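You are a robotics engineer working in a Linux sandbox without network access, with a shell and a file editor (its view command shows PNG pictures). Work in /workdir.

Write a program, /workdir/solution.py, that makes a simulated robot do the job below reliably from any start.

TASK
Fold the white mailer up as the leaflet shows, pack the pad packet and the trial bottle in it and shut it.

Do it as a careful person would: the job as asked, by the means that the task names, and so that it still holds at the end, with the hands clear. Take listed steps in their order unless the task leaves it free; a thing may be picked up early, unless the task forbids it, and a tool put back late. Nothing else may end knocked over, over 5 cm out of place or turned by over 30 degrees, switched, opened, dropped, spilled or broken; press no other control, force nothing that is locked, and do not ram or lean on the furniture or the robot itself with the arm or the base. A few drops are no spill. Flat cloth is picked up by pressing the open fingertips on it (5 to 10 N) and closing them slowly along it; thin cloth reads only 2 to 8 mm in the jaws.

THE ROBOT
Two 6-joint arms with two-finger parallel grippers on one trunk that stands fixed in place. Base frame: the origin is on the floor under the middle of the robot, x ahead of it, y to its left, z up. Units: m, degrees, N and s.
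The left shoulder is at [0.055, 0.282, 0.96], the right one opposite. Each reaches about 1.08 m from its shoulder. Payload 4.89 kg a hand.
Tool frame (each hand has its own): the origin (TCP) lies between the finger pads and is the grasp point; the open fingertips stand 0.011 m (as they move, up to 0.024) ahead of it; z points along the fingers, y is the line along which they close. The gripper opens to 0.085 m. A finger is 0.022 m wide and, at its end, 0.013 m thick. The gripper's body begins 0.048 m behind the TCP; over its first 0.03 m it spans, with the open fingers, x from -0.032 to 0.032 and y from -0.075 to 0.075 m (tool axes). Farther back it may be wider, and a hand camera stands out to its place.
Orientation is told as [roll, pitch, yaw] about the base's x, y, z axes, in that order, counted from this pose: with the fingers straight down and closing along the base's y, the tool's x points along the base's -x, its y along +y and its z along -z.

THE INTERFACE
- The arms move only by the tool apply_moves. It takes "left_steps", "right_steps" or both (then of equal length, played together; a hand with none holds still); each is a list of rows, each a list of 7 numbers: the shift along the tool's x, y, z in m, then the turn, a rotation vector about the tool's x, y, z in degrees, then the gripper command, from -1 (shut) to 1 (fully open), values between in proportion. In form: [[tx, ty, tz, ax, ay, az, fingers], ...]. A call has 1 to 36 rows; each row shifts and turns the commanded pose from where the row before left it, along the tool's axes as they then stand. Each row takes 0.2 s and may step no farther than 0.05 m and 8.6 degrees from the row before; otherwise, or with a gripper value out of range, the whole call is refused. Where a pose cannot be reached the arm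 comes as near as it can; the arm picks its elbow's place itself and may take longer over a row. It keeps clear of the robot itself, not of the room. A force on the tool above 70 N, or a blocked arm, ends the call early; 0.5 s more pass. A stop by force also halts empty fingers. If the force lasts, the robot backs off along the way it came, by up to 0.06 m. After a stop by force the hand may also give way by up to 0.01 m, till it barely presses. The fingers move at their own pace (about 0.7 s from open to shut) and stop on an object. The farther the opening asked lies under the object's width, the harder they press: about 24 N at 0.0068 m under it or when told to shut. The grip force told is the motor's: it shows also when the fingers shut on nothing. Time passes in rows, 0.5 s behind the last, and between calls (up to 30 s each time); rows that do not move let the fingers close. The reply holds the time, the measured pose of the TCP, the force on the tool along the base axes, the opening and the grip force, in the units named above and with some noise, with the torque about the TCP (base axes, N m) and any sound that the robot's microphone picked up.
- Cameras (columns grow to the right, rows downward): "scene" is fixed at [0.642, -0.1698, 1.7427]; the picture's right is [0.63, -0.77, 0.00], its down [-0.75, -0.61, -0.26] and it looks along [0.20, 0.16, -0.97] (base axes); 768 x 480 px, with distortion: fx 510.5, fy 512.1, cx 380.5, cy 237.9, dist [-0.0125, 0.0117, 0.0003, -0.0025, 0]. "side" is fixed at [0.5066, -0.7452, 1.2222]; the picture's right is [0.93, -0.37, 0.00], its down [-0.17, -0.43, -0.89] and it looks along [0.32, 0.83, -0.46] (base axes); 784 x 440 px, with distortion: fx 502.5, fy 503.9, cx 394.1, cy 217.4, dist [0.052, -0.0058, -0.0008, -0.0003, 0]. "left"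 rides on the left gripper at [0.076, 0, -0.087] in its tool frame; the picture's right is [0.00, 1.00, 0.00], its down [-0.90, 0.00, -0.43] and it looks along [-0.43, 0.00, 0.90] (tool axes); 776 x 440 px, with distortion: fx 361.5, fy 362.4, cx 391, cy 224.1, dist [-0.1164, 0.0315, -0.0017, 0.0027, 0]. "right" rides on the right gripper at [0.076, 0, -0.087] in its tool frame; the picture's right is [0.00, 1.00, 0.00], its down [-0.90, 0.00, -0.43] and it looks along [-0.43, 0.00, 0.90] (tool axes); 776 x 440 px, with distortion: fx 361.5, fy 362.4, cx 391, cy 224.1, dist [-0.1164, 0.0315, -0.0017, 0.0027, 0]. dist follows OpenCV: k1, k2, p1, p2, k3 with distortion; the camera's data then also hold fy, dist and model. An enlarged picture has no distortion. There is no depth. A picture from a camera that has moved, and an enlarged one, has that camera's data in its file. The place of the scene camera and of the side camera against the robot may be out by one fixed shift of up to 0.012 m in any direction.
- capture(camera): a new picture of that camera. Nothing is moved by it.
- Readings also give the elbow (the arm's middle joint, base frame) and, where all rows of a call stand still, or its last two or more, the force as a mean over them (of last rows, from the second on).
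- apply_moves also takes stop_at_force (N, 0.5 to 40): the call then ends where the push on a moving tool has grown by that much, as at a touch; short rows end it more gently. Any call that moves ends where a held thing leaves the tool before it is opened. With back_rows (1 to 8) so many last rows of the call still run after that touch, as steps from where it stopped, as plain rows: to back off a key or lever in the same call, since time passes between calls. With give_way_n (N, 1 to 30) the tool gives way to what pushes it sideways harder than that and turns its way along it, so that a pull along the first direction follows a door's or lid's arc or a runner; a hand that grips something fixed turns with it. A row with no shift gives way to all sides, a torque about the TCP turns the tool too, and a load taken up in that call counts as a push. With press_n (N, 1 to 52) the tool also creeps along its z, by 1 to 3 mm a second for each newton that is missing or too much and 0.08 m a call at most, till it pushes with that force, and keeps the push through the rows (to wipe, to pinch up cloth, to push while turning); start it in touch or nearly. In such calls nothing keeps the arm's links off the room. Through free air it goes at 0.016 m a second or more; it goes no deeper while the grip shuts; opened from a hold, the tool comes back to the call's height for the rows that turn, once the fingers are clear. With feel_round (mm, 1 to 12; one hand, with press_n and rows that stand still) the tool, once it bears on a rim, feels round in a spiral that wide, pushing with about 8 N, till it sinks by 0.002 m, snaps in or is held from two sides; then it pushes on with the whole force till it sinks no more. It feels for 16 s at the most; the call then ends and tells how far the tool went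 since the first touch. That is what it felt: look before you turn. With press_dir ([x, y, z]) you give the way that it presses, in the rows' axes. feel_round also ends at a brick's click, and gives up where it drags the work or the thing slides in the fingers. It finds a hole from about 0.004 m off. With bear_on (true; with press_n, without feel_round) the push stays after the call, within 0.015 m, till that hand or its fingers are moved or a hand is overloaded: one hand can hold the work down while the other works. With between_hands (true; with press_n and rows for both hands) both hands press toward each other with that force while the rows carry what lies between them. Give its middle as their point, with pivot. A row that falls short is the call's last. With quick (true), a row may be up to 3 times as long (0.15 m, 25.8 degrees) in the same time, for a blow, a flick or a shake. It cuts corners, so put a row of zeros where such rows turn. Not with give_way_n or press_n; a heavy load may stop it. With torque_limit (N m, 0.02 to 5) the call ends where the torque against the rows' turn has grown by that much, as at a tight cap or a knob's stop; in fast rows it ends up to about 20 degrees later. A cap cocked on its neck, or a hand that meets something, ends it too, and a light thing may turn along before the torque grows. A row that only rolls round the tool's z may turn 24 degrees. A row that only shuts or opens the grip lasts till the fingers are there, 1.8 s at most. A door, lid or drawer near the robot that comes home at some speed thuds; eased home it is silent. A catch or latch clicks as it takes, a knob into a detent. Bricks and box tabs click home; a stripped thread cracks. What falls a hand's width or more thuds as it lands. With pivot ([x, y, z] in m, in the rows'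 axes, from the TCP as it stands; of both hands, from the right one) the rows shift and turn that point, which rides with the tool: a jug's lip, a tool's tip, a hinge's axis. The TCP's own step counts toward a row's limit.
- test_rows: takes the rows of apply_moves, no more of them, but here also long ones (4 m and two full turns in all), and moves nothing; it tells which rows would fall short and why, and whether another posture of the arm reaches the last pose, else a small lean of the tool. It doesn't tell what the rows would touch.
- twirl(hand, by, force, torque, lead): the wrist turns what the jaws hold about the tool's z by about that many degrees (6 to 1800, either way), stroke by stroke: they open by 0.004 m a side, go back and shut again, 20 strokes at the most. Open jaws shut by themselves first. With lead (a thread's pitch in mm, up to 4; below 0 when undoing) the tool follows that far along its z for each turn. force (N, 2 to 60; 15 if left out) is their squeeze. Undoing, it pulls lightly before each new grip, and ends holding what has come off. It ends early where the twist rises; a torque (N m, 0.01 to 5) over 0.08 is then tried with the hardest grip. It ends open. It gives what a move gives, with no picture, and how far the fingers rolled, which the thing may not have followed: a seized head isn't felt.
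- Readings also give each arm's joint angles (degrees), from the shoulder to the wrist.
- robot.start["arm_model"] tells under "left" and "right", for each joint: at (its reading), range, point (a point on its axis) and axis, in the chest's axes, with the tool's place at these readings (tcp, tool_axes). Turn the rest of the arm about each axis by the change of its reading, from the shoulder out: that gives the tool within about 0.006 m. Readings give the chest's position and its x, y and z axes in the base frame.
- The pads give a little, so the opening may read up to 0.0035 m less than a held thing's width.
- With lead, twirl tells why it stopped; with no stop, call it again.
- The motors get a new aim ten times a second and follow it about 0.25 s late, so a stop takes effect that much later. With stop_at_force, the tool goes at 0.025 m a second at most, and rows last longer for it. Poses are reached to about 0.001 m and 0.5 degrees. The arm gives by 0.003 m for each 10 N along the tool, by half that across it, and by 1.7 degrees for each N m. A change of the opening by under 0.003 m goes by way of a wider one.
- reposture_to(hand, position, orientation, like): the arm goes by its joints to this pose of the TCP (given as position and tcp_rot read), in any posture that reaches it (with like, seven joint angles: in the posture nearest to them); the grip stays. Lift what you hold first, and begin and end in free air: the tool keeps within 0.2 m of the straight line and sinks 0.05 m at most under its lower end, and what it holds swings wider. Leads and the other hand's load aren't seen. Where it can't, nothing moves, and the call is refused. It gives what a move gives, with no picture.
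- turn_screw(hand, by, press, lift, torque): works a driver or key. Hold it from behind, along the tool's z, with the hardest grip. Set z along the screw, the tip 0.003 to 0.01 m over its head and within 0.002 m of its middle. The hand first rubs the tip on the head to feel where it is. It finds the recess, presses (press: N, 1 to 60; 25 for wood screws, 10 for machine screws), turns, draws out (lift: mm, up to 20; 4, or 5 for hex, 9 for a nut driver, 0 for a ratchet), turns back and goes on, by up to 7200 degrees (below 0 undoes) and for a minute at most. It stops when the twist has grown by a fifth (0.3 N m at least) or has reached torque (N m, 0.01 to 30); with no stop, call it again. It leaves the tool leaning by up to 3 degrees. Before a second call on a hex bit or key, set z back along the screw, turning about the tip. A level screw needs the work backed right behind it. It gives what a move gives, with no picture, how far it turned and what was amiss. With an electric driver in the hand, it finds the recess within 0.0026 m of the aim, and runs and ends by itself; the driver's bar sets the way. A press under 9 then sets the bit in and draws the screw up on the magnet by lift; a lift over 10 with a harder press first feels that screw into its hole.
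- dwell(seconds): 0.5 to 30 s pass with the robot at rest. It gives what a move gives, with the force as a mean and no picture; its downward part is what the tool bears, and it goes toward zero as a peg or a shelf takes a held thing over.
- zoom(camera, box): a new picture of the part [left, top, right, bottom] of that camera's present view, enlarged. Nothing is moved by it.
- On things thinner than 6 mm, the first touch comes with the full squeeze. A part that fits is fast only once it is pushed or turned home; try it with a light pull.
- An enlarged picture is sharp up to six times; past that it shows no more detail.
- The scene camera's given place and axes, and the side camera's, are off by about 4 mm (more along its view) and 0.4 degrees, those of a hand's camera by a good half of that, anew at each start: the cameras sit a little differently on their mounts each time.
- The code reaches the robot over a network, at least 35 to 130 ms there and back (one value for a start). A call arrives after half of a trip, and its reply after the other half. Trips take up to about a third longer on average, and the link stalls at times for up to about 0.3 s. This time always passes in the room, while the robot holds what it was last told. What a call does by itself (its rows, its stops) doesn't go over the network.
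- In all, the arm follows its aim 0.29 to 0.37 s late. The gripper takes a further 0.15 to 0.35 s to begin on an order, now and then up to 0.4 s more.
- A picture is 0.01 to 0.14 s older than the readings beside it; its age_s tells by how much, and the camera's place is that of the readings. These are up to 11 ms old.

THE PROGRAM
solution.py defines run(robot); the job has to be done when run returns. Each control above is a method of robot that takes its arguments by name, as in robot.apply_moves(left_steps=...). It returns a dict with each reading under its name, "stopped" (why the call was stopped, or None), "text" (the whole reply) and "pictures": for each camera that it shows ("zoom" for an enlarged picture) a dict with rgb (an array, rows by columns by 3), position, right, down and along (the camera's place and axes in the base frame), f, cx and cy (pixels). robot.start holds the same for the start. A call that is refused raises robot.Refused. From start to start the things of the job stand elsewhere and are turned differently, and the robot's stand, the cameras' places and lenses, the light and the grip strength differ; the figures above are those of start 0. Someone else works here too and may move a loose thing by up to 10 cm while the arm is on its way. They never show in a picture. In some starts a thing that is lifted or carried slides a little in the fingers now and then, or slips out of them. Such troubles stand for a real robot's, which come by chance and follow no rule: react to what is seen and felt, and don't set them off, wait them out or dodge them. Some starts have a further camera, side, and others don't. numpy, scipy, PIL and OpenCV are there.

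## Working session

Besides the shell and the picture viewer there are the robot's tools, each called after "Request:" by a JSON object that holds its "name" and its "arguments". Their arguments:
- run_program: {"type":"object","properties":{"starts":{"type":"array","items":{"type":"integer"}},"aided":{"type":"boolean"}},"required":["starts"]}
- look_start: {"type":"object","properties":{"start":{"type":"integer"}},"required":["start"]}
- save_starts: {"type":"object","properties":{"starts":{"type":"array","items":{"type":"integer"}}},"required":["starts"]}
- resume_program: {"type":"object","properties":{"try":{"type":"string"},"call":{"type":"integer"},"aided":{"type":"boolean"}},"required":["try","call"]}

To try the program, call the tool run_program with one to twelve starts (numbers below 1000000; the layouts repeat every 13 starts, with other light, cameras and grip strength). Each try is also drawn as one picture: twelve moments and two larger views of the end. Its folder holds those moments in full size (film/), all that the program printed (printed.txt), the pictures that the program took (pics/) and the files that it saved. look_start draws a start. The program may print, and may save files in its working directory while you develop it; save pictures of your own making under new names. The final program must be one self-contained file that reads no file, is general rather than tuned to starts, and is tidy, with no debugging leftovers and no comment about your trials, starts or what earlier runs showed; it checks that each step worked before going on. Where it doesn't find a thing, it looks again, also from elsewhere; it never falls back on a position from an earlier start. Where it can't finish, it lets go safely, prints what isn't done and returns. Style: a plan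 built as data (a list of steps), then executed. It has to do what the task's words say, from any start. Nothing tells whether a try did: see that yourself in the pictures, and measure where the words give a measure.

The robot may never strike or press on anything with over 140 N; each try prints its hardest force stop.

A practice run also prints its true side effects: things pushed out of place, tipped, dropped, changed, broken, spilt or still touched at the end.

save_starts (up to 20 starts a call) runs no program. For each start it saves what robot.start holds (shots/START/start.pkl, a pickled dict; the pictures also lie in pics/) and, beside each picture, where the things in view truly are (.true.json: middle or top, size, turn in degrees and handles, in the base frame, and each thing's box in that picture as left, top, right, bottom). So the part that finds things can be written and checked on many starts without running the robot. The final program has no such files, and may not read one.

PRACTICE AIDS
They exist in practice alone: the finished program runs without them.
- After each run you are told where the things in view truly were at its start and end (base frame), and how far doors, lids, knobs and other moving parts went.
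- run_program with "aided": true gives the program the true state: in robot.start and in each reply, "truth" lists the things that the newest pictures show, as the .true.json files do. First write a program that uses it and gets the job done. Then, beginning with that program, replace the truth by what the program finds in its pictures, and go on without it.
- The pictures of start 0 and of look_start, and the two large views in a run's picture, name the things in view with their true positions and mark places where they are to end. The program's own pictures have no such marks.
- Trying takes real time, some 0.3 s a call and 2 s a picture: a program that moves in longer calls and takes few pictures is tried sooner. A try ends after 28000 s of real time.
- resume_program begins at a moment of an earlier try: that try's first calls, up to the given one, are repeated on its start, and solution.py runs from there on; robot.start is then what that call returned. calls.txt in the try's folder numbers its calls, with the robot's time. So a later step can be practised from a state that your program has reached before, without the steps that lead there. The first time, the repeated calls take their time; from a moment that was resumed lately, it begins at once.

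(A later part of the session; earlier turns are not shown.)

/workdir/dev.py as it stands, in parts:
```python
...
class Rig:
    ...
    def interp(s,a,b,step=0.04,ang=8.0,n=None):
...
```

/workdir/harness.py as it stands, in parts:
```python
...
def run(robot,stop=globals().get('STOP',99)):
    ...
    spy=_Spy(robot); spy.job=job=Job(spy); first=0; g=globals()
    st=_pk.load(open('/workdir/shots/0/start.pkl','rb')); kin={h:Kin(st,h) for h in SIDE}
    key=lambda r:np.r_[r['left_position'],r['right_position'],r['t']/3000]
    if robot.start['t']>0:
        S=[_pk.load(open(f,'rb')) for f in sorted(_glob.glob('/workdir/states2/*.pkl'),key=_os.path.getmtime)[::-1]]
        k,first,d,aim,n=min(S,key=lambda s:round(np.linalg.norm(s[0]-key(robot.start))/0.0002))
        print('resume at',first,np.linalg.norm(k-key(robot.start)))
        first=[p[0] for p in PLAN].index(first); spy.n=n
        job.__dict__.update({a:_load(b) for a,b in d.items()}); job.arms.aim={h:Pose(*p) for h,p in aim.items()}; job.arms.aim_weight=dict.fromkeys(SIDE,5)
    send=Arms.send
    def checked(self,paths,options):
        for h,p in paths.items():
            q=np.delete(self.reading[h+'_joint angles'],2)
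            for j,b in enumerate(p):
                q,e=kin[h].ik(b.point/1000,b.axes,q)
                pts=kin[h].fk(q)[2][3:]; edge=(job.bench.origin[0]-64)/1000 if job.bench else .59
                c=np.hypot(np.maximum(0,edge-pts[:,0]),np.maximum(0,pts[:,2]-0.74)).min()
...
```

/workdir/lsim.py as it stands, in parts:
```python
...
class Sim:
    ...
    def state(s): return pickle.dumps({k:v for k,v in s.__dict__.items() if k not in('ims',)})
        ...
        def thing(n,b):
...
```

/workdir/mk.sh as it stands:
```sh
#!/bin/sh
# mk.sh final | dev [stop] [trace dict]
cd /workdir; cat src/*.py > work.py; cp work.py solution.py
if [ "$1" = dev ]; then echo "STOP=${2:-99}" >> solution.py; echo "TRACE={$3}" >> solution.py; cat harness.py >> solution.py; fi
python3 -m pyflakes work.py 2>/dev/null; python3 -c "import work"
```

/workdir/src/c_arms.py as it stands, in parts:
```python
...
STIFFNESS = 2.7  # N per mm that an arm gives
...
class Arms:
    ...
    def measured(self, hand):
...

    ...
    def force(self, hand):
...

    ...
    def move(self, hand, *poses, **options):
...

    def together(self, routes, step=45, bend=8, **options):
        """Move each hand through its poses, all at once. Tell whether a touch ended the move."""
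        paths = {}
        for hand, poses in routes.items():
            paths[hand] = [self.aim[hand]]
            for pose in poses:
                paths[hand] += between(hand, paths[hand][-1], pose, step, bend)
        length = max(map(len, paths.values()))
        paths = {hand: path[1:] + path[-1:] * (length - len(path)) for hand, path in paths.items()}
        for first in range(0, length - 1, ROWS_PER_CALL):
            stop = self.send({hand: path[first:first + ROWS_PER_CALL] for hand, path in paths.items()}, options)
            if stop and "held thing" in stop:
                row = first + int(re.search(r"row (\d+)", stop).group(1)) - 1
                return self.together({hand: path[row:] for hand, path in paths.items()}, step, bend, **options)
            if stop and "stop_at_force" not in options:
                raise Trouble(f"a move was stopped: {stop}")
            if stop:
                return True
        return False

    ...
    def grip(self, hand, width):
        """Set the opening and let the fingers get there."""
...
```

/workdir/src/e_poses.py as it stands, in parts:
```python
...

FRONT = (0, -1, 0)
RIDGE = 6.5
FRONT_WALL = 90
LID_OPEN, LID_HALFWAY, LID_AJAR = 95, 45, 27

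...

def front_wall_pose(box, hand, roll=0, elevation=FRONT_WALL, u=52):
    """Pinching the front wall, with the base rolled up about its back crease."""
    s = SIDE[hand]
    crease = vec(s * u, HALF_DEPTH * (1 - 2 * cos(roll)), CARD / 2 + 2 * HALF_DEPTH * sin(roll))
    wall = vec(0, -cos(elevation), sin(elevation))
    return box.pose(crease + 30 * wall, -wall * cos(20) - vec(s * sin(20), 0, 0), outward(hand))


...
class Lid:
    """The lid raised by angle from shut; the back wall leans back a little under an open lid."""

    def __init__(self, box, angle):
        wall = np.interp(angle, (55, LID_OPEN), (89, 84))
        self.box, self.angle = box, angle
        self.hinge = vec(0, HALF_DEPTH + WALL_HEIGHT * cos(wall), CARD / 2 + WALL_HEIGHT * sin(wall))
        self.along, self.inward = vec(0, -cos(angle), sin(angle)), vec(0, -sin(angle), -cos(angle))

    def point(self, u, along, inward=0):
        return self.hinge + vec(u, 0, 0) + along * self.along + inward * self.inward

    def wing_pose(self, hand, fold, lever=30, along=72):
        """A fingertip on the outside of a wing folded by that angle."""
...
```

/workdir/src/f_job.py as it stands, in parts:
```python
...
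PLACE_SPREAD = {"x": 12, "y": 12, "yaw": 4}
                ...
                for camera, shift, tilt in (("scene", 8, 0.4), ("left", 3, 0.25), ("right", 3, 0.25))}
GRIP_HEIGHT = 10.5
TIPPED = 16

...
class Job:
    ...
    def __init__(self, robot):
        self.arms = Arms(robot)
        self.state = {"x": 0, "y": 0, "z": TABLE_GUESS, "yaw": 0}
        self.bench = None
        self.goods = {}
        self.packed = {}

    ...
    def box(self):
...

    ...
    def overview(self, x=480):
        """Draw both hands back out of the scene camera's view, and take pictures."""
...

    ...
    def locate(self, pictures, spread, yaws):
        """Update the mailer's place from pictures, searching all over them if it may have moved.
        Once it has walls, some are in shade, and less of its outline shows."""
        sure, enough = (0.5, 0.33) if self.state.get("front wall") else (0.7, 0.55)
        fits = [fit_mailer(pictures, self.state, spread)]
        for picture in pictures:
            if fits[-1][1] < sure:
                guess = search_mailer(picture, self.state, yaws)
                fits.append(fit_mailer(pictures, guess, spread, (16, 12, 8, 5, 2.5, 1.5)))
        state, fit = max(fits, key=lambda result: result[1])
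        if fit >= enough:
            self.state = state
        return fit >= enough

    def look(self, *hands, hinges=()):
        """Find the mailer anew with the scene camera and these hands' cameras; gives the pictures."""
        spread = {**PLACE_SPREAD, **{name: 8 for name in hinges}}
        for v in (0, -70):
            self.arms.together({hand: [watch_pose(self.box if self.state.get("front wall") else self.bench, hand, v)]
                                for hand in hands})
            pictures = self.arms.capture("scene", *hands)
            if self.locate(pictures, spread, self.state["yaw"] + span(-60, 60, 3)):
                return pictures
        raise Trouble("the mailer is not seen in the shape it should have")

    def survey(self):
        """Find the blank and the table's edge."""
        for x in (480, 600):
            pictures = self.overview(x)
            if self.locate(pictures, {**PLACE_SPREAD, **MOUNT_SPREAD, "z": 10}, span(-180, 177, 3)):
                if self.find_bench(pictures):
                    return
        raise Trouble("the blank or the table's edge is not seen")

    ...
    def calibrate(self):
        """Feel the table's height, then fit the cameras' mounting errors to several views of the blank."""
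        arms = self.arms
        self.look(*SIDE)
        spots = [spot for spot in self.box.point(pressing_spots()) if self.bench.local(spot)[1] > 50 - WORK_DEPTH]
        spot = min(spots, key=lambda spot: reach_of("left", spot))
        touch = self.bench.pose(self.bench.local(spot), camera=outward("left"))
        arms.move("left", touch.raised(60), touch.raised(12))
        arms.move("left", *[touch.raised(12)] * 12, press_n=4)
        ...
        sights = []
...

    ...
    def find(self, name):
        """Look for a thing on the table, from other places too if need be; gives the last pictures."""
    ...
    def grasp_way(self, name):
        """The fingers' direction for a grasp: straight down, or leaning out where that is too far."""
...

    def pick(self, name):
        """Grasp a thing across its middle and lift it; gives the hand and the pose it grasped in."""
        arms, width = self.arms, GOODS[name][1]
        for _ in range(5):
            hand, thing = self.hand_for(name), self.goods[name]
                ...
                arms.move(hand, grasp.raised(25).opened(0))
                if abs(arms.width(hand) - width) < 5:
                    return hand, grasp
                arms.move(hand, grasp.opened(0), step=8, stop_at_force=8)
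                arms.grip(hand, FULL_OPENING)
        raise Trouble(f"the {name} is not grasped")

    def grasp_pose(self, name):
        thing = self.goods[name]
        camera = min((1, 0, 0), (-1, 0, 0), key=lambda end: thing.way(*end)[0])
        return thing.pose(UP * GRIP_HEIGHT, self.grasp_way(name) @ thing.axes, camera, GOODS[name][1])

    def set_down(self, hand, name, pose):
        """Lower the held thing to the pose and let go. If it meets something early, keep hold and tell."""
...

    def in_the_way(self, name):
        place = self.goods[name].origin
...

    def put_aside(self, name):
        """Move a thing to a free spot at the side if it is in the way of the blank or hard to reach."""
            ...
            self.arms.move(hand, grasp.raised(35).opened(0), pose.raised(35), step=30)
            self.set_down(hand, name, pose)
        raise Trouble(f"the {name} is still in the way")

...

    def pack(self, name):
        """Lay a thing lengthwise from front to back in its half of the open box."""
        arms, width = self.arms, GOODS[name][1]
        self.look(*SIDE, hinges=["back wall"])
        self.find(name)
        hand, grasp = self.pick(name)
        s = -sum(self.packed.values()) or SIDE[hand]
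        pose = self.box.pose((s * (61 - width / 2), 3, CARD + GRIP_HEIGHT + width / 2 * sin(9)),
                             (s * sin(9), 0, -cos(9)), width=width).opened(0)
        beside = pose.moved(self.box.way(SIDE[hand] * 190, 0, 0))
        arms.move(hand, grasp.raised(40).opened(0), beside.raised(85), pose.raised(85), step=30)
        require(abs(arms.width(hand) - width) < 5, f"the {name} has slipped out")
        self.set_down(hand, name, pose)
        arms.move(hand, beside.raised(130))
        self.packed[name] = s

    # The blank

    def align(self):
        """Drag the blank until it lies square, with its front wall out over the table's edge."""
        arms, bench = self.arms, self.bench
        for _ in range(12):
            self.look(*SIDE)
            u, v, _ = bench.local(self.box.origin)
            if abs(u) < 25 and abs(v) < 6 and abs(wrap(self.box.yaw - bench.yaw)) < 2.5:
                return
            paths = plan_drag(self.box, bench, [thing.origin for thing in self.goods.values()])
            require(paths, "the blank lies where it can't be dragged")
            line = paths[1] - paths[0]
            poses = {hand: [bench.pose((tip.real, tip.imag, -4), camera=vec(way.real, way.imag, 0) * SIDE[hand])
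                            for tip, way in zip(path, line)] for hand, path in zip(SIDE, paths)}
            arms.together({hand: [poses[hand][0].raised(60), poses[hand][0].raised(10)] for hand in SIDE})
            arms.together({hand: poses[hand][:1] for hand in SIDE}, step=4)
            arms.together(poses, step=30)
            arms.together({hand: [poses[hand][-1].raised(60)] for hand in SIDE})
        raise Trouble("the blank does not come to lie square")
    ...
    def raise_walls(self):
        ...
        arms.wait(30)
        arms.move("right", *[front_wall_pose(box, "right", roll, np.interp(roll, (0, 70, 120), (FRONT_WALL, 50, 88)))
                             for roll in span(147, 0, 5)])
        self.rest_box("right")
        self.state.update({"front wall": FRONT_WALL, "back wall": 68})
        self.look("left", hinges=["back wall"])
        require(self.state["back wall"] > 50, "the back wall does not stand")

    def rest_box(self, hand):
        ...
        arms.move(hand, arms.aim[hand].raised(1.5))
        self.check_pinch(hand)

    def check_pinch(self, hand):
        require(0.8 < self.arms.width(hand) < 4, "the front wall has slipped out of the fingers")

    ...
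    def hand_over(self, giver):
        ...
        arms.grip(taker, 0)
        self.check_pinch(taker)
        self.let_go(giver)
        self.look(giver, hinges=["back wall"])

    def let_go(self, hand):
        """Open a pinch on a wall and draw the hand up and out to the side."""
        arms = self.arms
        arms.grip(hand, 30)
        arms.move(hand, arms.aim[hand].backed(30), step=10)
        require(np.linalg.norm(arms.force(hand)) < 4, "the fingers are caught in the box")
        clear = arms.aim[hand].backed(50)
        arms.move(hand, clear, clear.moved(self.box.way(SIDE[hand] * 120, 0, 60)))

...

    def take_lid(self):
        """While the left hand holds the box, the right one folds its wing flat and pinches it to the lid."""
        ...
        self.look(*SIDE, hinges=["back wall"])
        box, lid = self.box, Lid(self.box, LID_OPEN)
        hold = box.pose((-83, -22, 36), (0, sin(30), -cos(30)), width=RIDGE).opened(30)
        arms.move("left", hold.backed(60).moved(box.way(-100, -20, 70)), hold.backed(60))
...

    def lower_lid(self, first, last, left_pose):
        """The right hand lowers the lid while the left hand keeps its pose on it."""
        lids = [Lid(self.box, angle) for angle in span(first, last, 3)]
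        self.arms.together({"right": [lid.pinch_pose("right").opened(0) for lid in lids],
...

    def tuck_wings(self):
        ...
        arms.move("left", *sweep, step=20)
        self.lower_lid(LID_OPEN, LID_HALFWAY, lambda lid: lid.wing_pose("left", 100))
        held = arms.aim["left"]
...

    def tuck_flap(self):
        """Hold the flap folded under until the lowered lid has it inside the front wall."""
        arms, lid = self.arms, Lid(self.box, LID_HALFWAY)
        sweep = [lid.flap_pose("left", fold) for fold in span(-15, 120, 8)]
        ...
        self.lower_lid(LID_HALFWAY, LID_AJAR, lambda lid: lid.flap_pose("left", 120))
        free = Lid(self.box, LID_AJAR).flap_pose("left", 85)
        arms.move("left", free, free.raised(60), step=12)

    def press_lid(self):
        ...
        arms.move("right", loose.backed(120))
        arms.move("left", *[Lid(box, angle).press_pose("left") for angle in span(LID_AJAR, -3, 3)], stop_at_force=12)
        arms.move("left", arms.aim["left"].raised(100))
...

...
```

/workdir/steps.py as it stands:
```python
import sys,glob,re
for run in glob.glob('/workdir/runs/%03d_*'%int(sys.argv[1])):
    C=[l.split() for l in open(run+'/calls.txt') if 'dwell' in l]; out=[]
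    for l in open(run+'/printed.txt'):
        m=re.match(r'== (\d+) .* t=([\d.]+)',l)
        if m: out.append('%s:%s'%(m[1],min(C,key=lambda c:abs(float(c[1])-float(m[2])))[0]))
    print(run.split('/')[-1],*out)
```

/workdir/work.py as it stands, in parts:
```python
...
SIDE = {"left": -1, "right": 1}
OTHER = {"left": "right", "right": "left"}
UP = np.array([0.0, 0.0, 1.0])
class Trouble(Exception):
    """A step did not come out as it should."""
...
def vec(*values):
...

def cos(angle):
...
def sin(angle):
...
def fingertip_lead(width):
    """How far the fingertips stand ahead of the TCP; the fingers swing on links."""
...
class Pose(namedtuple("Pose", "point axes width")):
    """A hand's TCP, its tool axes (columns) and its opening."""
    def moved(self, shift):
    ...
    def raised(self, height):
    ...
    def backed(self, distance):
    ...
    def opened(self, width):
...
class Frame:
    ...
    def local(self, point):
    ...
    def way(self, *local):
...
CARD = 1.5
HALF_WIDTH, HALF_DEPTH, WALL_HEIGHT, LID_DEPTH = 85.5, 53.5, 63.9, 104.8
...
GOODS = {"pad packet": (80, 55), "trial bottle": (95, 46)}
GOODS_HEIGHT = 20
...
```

View /workdir/runs/053_start0/film.png

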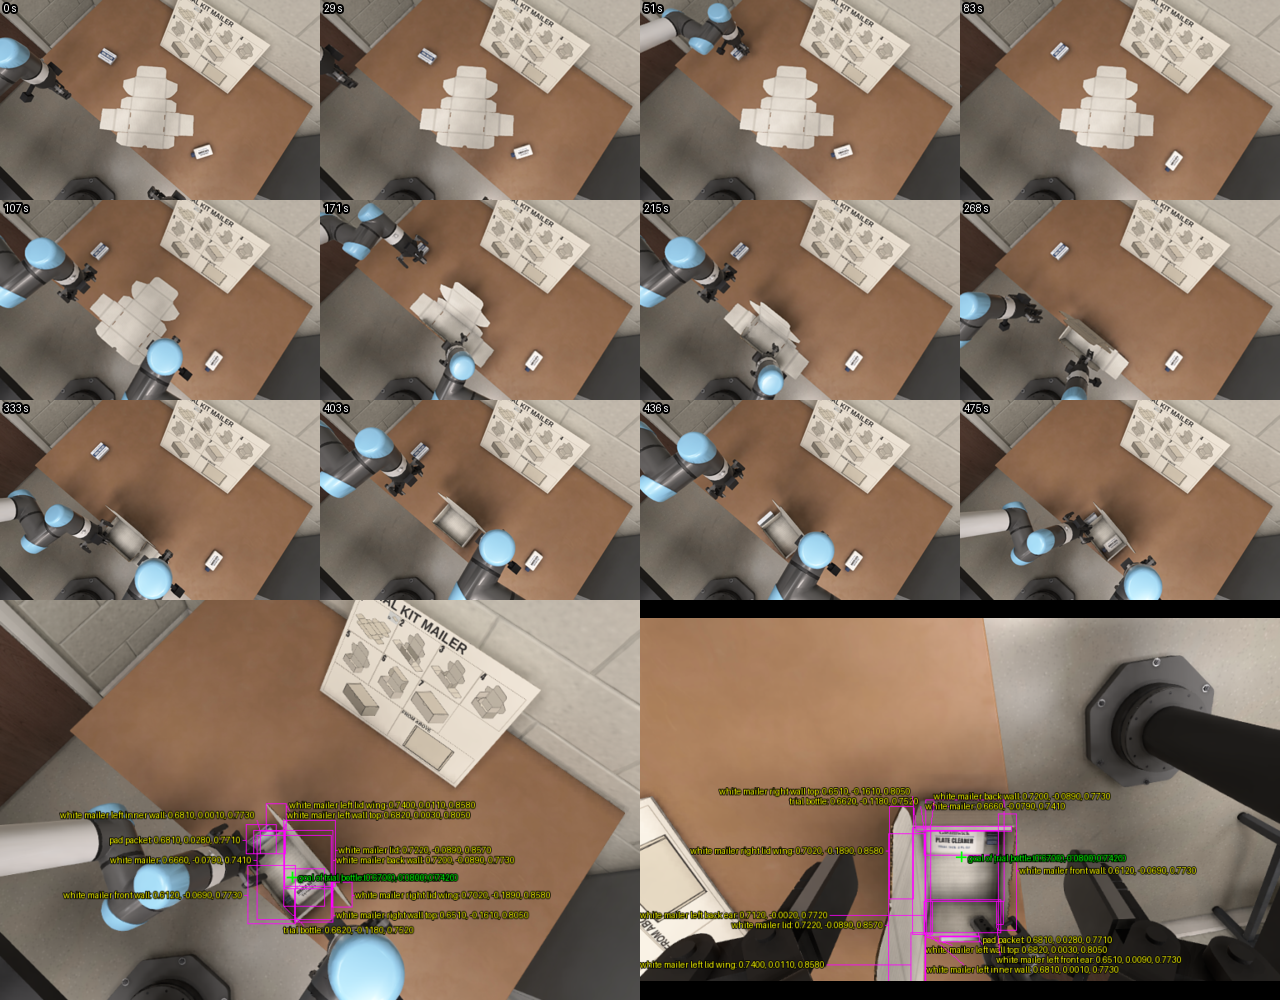

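```bash
cd /workdir && python3 - <<'E'
p='/workdir/src/f_job.py'
s=open(p).read()
def sub(a,b,new):
    global s
    i=s.index(a); j=s.index(b,i); s=s[:i]+new+s[j:]
s=s.replace("GRIP_HEIGHT = 10.5\n","GRIP_HEIGHT, GRIP_OFFSET = 10.5, 14\n")
s=s.replace("        self.bench = None\n","        self.bench = None\n        self.holder = None\n")
s=s.replace("""        sure, enough = (0.5, 0.33) if self.state.get("front wall") else (0.7, 0.55)
""","""        sure, enough = (0.3, 0.3) if self.holder else (0.5, 0.4) if self.state.get("front wall") else (0.75, 0.6)
""")
s=s.replace("""        spread = {**PLACE_SPREAD, **{name: 8 for name in hinges}}
""","""        spread = {**PLACE_SPREAD, **{name: 8 for name in hinges}}
        if self.holder:
            self.follow_pinch()
            spread.update({"x": 0.2, "yaw": 1})
""")
s=s.replace('''    def survey(self):''','''    def follow_pinch(self):
        """Bring the mailer's place in line with the hand that holds its front wall."""
        pinch = self.arms.measured(self.holder)
        shift = self.box.way(0, self.box.local(pinch.point + pinch.axes[:, 2] * fingertip_lead(0))[1] + HALF_DEPTH, 0)
        self.state["x"] += shift[0]
        self.state["y"] += shift[1]

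    def survey(self):''')
s=s.replace('''        return thing.pose(UP * GRIP_HEIGHT, self.grasp_way''','''        tip = UP * GRIP_HEIGHT + vec(*camera) * GRIP_OFFSET
        return thing.pose(tip, self.grasp_way''')
s=s.replace('''    def grasp_pose(self, name):
''','''    def grasp_pose(self, name):
        """Across a thing, toward the end that will lie at the front: that keeps the hand off the lid."""
''')
sub('    def set_down(','    def in_the_way(','''    def holds(self, hand, name):
        return abs(self.arms.width(hand) - GOODS[name][1]) < 5

    def lower(self, hand, pose):
        """Lower a held thing to the pose or until it touches; gives how far above the pose it ends."""
        self.arms.move(hand, pose.raised(-1).opened(0), step=5, stop_at_force=5)
        return self.arms.measured(hand).point[2] - pose.point[2]

    def release(self, hand, name):
        self.arms.grip(hand, GOODS[name][1] + 6)
        self.arms.move(hand, self.arms.aim[hand].raised(110), step=25)

''')
s=s.replace("""            self.set_down(hand, name, pose)
        raise Trouble(f"the {name} is still in the way")""","""            self.lower(hand, pose)
            self.release(hand, name)
        raise Trouble(f"the {name} is still in the way")""")
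s=s.replace("""                if abs(arms.width(hand) - width) < 5:
                    return hand, grasp
                arms.move(hand, grasp.opened(0), step=8, stop_at_force=8)
""","""                if self.holds(hand, name):
                    return hand, grasp
                self.lower(hand, grasp)
""").replace("        arms, width = self.arms, GOODS[name][1]\n        for _ in range(5):","        arms = self.arms\n        for _ in range(5):")
sub('    def pack(','    # The blank','''    def pack(self, name):
        """Lay a thing lengthwise from front to back in its half of the open box."""
        arms, width = self.arms, GOODS[name][1]
        for _ in range(5):
            self.overview()
            self.look(hinges=["back wall"])
            self.find(name)
            if self.grasp_way(name)[2] > -1:
                self.put_aside(name)
            hand, grasp = self.pick(name)
            s = -sum(self.packed.values()) or SIDE[hand]
            tip = (s * (61 - width / 2), 3 - GRIP_OFFSET, CARD + GRIP_HEIGHT + width / 2 * sin(9))

            def over_box(height, aside=0):
                pose = self.box.pose(tip, (s * sin(9), 0, -cos(9)), width=width).opened(0)
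                return pose.moved(self.box.way(SIDE[hand] * aside, 0, height))

            arms.move(hand, grasp.raised(30).opened(0), over_box(30, 220), step=30)
            self.look(OTHER[hand], hinges=["back wall"])
            if self.holds(hand, name):
                arms.move(hand, over_box(72, 190), over_box(72), step=30)
                inside = self.lower(hand, over_box(0)) < GOODS_HEIGHT + 5
                if inside and self.holds(hand, name):
                    self.release(hand, name)
                    arms.move(hand, over_box(130, 190).opened(width))
                    self.packed[name] = s
                    return
                arms.move(hand, over_box(72), over_box(72, 190), step=30)
            if self.holds(hand, name):
                arms.move(hand, grasp.raised(30).opened(0), step=30)
                self.lower(hand, grasp)
                self.release(hand, name)
        raise Trouble(f"the {name} does not go into the box")

''')
s=s.replace('''        self.state.update({"front wall": FRONT_WALL, "back wall": 68})
''','''        self.holder = "right"
        self.state.update({"front wall": 90, "back wall": 68})
''').replace("(FRONT_WALL, 50, 88)","(90, 50, 88)")
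s=s.replace('''        self.check_pinch(hand)
        self.state["x"] += shift[0]
        self.state["y"] += shift[1]
''','''        self.check_pinch(hand)
        self.follow_pinch()
''')
s=s.replace('''        self.check_pinch(taker)
        self.let_go(giver)
''','''        self.check_pinch(taker)
        self.let_go(giver)
        self.holder = taker
''')
s=s.replace('''        arms.grip(hand, 30)
        arms.move(hand, arms.aim[hand].backed(30)''','''        arms.grip(hand, 30)
        if hand == self.holder:
            self.holder = None
        arms.move(hand, arms.aim[hand].backed(30)''')
# lid
s=s.replace("Lid(self.box, LID_OPEN)","self.lid()").replace("Lid(self.box, angle)","self.lid(angle)").replace("Lid(self.box, LID_HALFWAY)","self.lid(LID_HALFWAY)").replace("Lid(self.box, LID_AJAR)","self.lid(LID_AJAR)").replace("Lid(box, angle)","self.lid(angle)")
s=s.replace("self.lower_lid(LID_OPEN,","self.lower_lid(lid.angle,").replace("arms, box, lid = self.arms, self.box, self.lid(LID_AJAR)","arms, lid = self.arms, self.lid(LID_AJAR)")
s=s.replace('''    def take_lid(self):''','''    def lid(self, angle=None):
        """The lid raised by that angle, or else standing in line with the back wall."""
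        standing = 179 - self.state["back wall"]
        angle = standing if angle is None else angle
        return Lid(self.box, angle, np.interp(angle, (55, standing), (89, self.state["back wall"])))

    def take_lid(self):''')
s=s.replace("(-83, -22, 36)","(-83, -22, 42)")
open(p,'w').write(s)
p='/workdir/src/e_poses.py'
s=open(p).read()
s=s.replace("FRONT_WALL = 90\n","").replace("elevation=FRONT_WALL","elevation=90").replace("LID_OPEN, LID_HALFWAY, LID_AJAR = 95, 45, 27","LID_HALFWAY, LID_AJAR = 45, 27").replace("FRONT = (0, -1, 0)\n","")
s=s.replace('''    """The lid raised by angle from shut; the back wall leans back a little under an open lid."""

    def __init__(self, box, angle):
        wall = np.interp(angle, (55, LID_OPEN), (89, 84))
''','''    """The lid raised by angle from shut, on a back wall that is folded up by wall."""

    def __init__(self, box, angle, wall):
''')
open(p,'w').write(s)
p='/workdir/src/c_arms.py'
s=open(p).read()
s=s.replace("length = max(map(len, paths.values()))","length = max(map(len, paths.values()), default=0)")
open(p,'w').write(s)
s=open('/workdir/harness.py').read()
s=s.replace("job.arms.aim={h:Pose(*p) for h,p in aim.items()}; job.arms.aim_weight=dict.fromkeys(SIDE,5)","job.arms.aim={h:job.arms.measured(h).opened(p[2]).moved(-job.arms.force(h)/STIFFNESS*(np.linalg.norm(job.arms.force(h))>2.5)) for h,p in aim.items()}; job.arms.aim_weight=dict.fromkeys(SIDE,1)")
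open('/workdir/harness.py','w').write(s)
E
./mk.sh dev 99 "18:('scene',),19:('scene',),20:('scene',),21:('scene',),22:('scene',)"
```

```text
(no output)
```

Request:
{"name": "run_program", "arguments": {"starts": [4,10], "aided": true}}

```text
start 4: the program ran to its end; ended at 280 s after 156 calls; force stops 0; side effects: mailer front is still touched; picture: runs/054_start4/film.png
truly, at the start (base frame, m): white mailer middle [0.749, 0.106, 0.741], turned -92.0 degrees; pad packet middle [0.916, 0.352, 0.749], turned -1.0 degrees; white mailer inside top [0.753, 0.106, 0.742], turned -92.0 degrees; trial bottle middle [0.661, -0.228, 0.75], turned -73.0 degrees; white mailer right front ear middle [0.662, 0.002, 0.741], turned to -0.0 degrees (shut 90.0, open 0.0); white mailer right inner wall middle [0.743, -0.08, 0.741], turned to 0.0 degrees (shut 90.0, open 0.0); white mailer right wall top middle [0.744, -0.046, 0.741], turned to 0.0 degrees (shut 90.0, open 0.0); white mailer right outer wall middle [0.745, -0.012, 0.741], turned to -0.0 degrees (shut 90.0, open 0.0); white mailer front wall middle [0.664, 0.109, 0.741], turned to 0.0 degrees (shut 90.0, open 0.0); white mailer right back ear middle [0.829, -0.003, 0.741], turned to 0.0 degrees (shut 90.0, open 0.0)
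truly, at the end (base frame, m): white mailer middle [0.605, 0.0, 0.742], turned -89.0 degrees; pad packet middle [0.897, 0.44, 0.749], turned -1.0 degrees; white mailer inside top [0.609, 0.0, 0.743], turned -89.0 degrees; trial bottle middle [0.7, -0.379, 0.75], turned 0.0 degrees; white mailer right front ear middle [0.552, -0.107, 0.773], turned to 0.7 degrees (shut 90.0, open 0.0); white mailer front wall middle [0.551, 0.0, 0.774], turned to 89.0 degrees (shut 90.0, open 0.0); white mailer right outer wall middle [0.606, -0.118, 0.742], turned to 0.2 degrees (shut 90.0, open 0.0); white mailer right wall top middle [0.606, -0.152, 0.742], turned to 0.6 degrees (shut 90.0, open 0.0); white mailer right back ear middle [0.661, -0.106, 0.771], turned to 0.3 degrees (shut 90.0, open 0.0); white mailer back wall middle [0.66, 0.001, 0.773], turned to 86.9 degrees (shut 90.0, open 0.0); white mailer right lid wing middle [0.665, -0.101, 0.858], turned to 0.6 degrees (shut 90.0, open 0.0); white mailer lid middle [0.665, 0.001, 0.857], turned to 1.3 degrees (shut 90.0, open 0.0); white mailer right inner wall middle [0.606, -0.186, 0.742], turned to 0.1 degrees (shut 90.0, open 0.0); white mailer left front ear middle [0.574, 0.084, 0.773], turned to 89.5 degrees (shut 90.0, open 0.0); white mailer left wall top middle [0.605, 0.084, 0.806], turned to 88.5 degrees (shut 90.0, open 0.0); white mailer left inner wall middle [0.604, 0.082, 0.774], turned to 91.7 degrees (shut 90.0, open 0.0)
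truly, parts that move: white mailer right front ear turns from 90 (shut) to 0 (open) degrees: -0 at the start, -0 to 0.8 on the way, 0.7 at the end; white mailer right inner wall turns from 90 (shut) to 0 (open) degrees: 0 at the start, 0 to 0.1 on the way, 0.1 at the end; white mailer right wall top turns from 90 (shut) to 0 (open) degrees: 0 at the start, 0 to 0.9 on the way, 0.6 at the end; white mailer right outer wall turns from 90 (shut) to 0 (open) degrees: -0 at the start, -3.4 to 1.1 on the way, 0.2 at the end; white mailer front wall turns from 90 (shut) to 0 (open) degrees: 0 at the start, -69.3 to 90.7 on the way, 89 at the end; white mailer right back ear turns from 90 (shut) to 0 (open) degrees: 0 at the start, -5.8 to 0.3 on the way, 0.3 at the end; white mailer left front ear turns from 90 (shut) to 0 (open) degrees: -0 at the start, -0 to 161 on the way, 89.5 at the end; white mailer left inner wall turns from 90 (shut) to 0 (open) degrees: 0 at the start, 0 to 105.7 on the way, 91.7 at the end
right trial bottle [ 661.3 -227.1] [-0.7  0.5] -0.3
   stop 58 stopped in row 8 (right hand): the force on the tool changed by as much as was asked; the commanded pose now l
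   saw scene pad packet [895.8 438.8] [-1.2 -1.2] 1.0
   saw scene trial bottle [ 701.7 -378.9] [1.7 0.1] 0.0
== 4 lay the blank ready and grasp its front wall  call 66 t=85.4 real=141 drift [-0.6 -0.6 -0.7] [-0.1 -0.2 -1.2] w 85.1 85.3
   fit #70 q=0.89 [748.2 105.8 740.  -91.7] {} err [ 0.2 -0.7  0.3] tilt 0 | 
   fit #78 q=0.13 [752.8 107.1 740.  -92.6] {} err [-84.1  64.    0.4] tilt 0 | 
   fit #78 q=0.91 [684.5  25.6 740.  -92.7] {} err [ 0.4 -0.5  0.3] tilt 0 | 
   fit #86 q=0.73 [657.6   1.3 740.  -89.7] {} err [-1.3  0.6 -0.7] tilt 0 | 
   fit #86 q=0.88 [656.9   0.2 740.  -89.4] {} err [-0.2 -0.1 -0.4] tilt 0 | 
== 5 raise the front and back walls  call 90 t=117.9 real=202 drift [-0.2 -1.5 -1.4] [-0.3 -1.5  1.2] w 85.2 1.9
   force 93 [ 2.1 -0.2  7.8] [ 2.8  2.6 19.1]
   force 94 [-0.9 -0.3 -0.5] [ 2.5  4.2 19. ]
   force 97 [-0.4 -0.3  0.6] [-0.9  0.2 20.2]
   fit #108 q=0.56 [655.7   0.3 740.  -89.2] {'back wall': 64} err [ 0.7 -0.3 -0.2] tilt 0 | Bw=65 Fw=90 lid=-2
== 6 fold the left back ear in  call 109 t=183.3 real=347 drift [-1.9 -0.8  2.6] [ 0.3 -0.9 -0.6] w 84.8 1.9
   fit #116 q=0.52 [656.    0.8 740.  -89.2] {'back wall': 79} err [ 0.2  0.  -0.2] tilt 1 | Bw=80 Fw=89 LBe=84
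   share 0.06 {'left back ear': 10}
== 7 fold the left front ear in  call 117 t=202.4 real=404 drift [-1.   1.4 -1.6] [ 0.2 -0.6  0.1] w 85.0 1.9
   fit #123 q=0.52 [656.    0.9 740.  -89.2] {'back wall': 79} err [ 0.1  0.  -0.2] tilt 1 | Bw=80 Fw=89 LBe=83 LFe=83
   share 0.00 {'left front ear': 10}
== 8 draw the box to the table's edge  call 124 t=218.7 real=453 drift [1.6 2.  0.4] [ 0.2 -0.6  0.1] w 85.4 1.9
== 9 fold and lock the left side wall  call 126 t=222.3 real=462 drift [1.6 2.  0.4] [ 0.2 -1.3 -0.6] w 85.4 1.9
   fit #129 q=0.60 [603.1   0.9 740.  -89.3] {'back wall': 80} err [ 0.1  0.1 -0.3] tilt 0 | Bw=80 Fw=90 LBe=83 LFe=83
   heard 146 click, click
   fit #153 q=0.38 [604.7  -0.4 740.  -89.4] {'back wall': 87} err [ 0.4 -0.3 -0.4] tilt 1 | Bw=87 Fw=89 LBe=83 LFe=90 Liw=92 Lwt=88
   share 0.55 {'left outer wall': 50, 'left wall top': 30, 'left inner wall': 40}
FAILED Trouble('the left side wall has sprung open') [('fold_side', 'require(self.stays_folded(hand, dict.fromkeys(walls, 90), dict(zip(wal'), ('require', 'raise Trouble(complaint)')]
Bw=87 Fw=89 LBe=83 LFe=90 Liw=92 Lwt=88

start 10: the program ran to its end; ended at 295 s after 159 calls; force stops 0; side effects: mailer front is still touched; picture: runs/054_start10/film.png
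truly, at the start (base frame, m): white mailer middle [0.854, -0.095, 0.741], turned 80.0 degrees; pad packet middle [0.965, 0.397, 0.749], turned 86.0 degrees; white mailer inside top [0.85, -0.094, 0.742], turned 80.0 degrees; trial bottle middle [0.8, -0.43, 0.75], turned 179.0 degrees; white mailer left lid wing middle [0.669, -0.166, 0.741], turned to 0.0 degrees (shut 90.0, open 0.0); white mailer left back ear middle [0.753, -0.186, 0.741], turned to 0.0 degrees (shut 90.0, open 0.0); white mailer left inner wall middle [0.822, -0.278, 0.741], turned to 0.0 degrees (shut 90.0, open 0.0); white mailer left wall top middle [0.828, -0.245, 0.741], turned to 0.0 degrees (shut 90.0, open 0.0); white mailer tuck flap middle [0.607, -0.052, 0.741], turned to -0.0 degrees (shut 90.0, open 0.0); white mailer left outer wall middle [0.834, -0.211, 0.741], turned to -0.0 degrees (shut 90.0, open 0.0); white mailer lid middle [0.687, -0.066, 0.741], turned to -0.0 degrees (shut 90.0, open 0.0)
truly, at the end (base frame, m): white mailer middle [0.703, -0.024, 0.743], turned -90.0 degrees; pad packet middle [0.917, 0.4, 0.749], turned 0.0 degrees; white mailer inside top [0.707, -0.024, 0.744], turned -90.0 degrees; trial bottle middle [0.8, -0.43, 0.75], turned 179.0 degrees; white mailer front wall middle [0.65, -0.024, 0.776], turned to 88.1 degrees (shut 90.0, open 0.0); white mailer right front ear middle [0.651, -0.131, 0.775], turned to 0.5 degrees (shut 90.0, open 0.0); white mailer right outer wall middle [0.704, -0.142, 0.743], turned to 0.5 degrees (shut 90.0, open 0.0); white mailer back wall middle [0.76, -0.024, 0.773], turned to 86.5 degrees (shut 90.0, open 0.0); white mailer left front ear middle [0.673, 0.059, 0.775], turned to 89.5 degrees (shut 90.0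, open 0.0); white mailer left inner wall middle [0.704, 0.057, 0.776], turned to 93.0 degrees (shut 90.0, open 0.0); white mailer right back ear middle [0.76, -0.131, 0.771], turned to 0.4 degrees (shut 90.0, open 0.0); white mailer left wall top middle [0.705, 0.06, 0.807], turned to 86.4 degrees (shut 90.0, open 0.0); white mailer lid middle [0.767, -0.024, 0.857], turned to 1.0 degrees (shut 90.0, open 0.0); white mailer left outer wall middle [0.704, 0.062, 0.775], turned to 89.6 degrees (shut 90.0, open 0.0); white mailer right wall top middle [0.704, -0.176, 0.743], turned to 0.3 degrees (shut 90.0, open 0.0); white mailer right lid wing middle [0.767, -0.125, 0.858], turned to 0.3 degrees (shut 90.0, open 0.0)
truly, parts that move: white mailer left lid wing turns from 90 (shut) to 0 (open) degrees: 0 at the start, 0 to 11.7 on the way, 1.2 at the end; white mailer left back ear turns from 90 (shut) to 0 (open) degrees: 0 at the start, 0 to 160.8 on the way, 89.4 at the end; white mailer left inner wall turns from 90 (shut) to 0 (open) degrees: 0 at the start, -0.2 to 105.7 on the way, 93 at the end; white mailer left wall top turns from 90 (shut) to 0 (open) degrees: 0 at the start, -0.1 to 96.2 on the way, 86.4 at the end; white mailer tuck flap turns from 90 (shut) to 0 (open) degrees: -0 at the start, -0 to 0.7 on the way, 0.7 at the end; white mailer left outer wall turns from 90 (shut) to 0 (open) degrees: -0 at the start, -0.5 to 90.4 on the way, 89.6 at the end; white mailer lid turns from 90 (shut) to 0 (open) degrees: -0 at the start, -1.4 to 9.9 on the way, 1 at the end; white mailer back wall turns from 90 (shut) to 0 (open) degrees: -0 at the start, -0.1 to 146 on the way, 86.5 at the end
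ift [ 1.6  0.4 -1.3] [ 0.1  0.6 -1.2] w 85.2 85.3
   saw scene pad packet [914.8 398.8] [-2.2 -1.2] 0.0
   saw scene trial bottle [ 800.6 -430.9] [-0.6  0.9] 1.0
== 4 lay the blank ready and grasp its front wall  call 51 t=70.4 real=114 drift [ 1.7  0.4 -1.5] [ 0.1  0.6 -1.2] w 85.2 85.3
   fit #55 q=0.85 [853.6 -94.5 739.9  80.3] {} err [0.4 0.5 0.3] tilt 0 | 
   fit #63 q=0.06 [ 850.9 -100.8  739.9   79. ] {} err [-27.3 -41.9  70. ] tilt 0 | 
   fit #63 q=0.91 [815.2 -66.4 739.9   9.2] {} err [ 0.2 -0.4  0.2] tilt 0 | 
   fit #71 q=0.03 [822.  -68.8 739.9   6.7] {} err [ 43.7 -31.1  36.7] tilt 0 | 
   fit #71 q=0.84 [774.3 -42.5 739.9 -30.2] {} err [-0.8  0.1 -0.2] tilt 0 | 
   fit #79 q=0.03 [779.1 -44.9 739.9 -27.7] {} err [ 43.9 -25.4  59.3] tilt 0 | 
   fit #79 q=0.91 [752.1  -2.7 739.9 -87. ] {} err [0.7 0.1 0. ] tilt 0 | 
   fit #87 q=0.91 [756.2  -0.  739.9 -89.4] {} err [ 0.  -0.8  0.6] tilt 0 | 
== 5 raise the front and back walls  call 91 t=130.5 real=229 drift [-0.4 -0.8 -0.8] [ 0.3 -0.9  1. ] w 84.6 1.9
   force 94 [2.7 0.5 7.2] [ 1.   1.2 14.5]
   force 95 [ 0.1  0.4 -0.6] [ 2.4  1.6 13.8]
   force 98 [ 0.  -0.8 -0.1] [-0.7  2.1 14. ]
   fit #113 q=0.71 [755.2   1.1 739.9 -89.5] {'back wall': 64} err [-0.1 -0.8  0.5] tilt 1 | Bw=66 Fw=89
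== 6 fold the left back ear in  call 114 t=200.2 real=385 drift [-0.2  0.2  0.3] [ 0.  -0.7 -0.2] w 85.1 1.9
   fit #121 q=0.71 [755.3   1.4 739.9 -89.4] {'back wall': 79} err [-0.4 -0.7  0.6] tilt 1 | Bw=80 Fw=89 LBe=84
   share 0.00 {'left back ear': 10}
== 7 fold the left front ear in  call 122 t=218.6 real=441 drift [0.3 1.2 1.6] [-0.1 -0.8 -0.1] w 85.2 1.9
   fit #128 q=0.60 [754.9 -23.1 739.9 -89.7] {'back wall': 76} err [ 1.1 -0.1  0.3] tilt 2 | Bw=77 Fw=89 LBe=83 LFe=79 Row=2
   share 0.00 {'left front ear': 10}
== 8 draw the box to the table's edge  call 129 t=236.6 real=485 drift [0.1 0.8 0.4] [ 0.  -1.3 -0.7] w 85.1 1.9
== 9 fold and lock the left side wall  call 131 t=240.3 real=492 drift [0.1 0.8 0.4] [-1.1 -1.5  0.2] w 85.1 1.9
   fit #134 q=0.48 [704.1 -22.6 739.9 -89.7] {'back wall': 76} err [1.6 0.1 0.3] tilt 2 | Bw=78 Fw=89 LBe=83 LFe=79 Row=2
   stop 148 stopped in row 3 (left hand): the held thing left the tool; the commanded pose is now the measured one
FAILED Trouble("the left side wall's tabs did not click home") [('fold_side', 'require(locked, f"the {hand} side wall\'s tabs did not click home")'), ('require', 'raise Trouble(complaint)')]
Bw=86 Fw=88 LBe=83 LFe=90 Liw=93 Low=90 Lwt=86
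```

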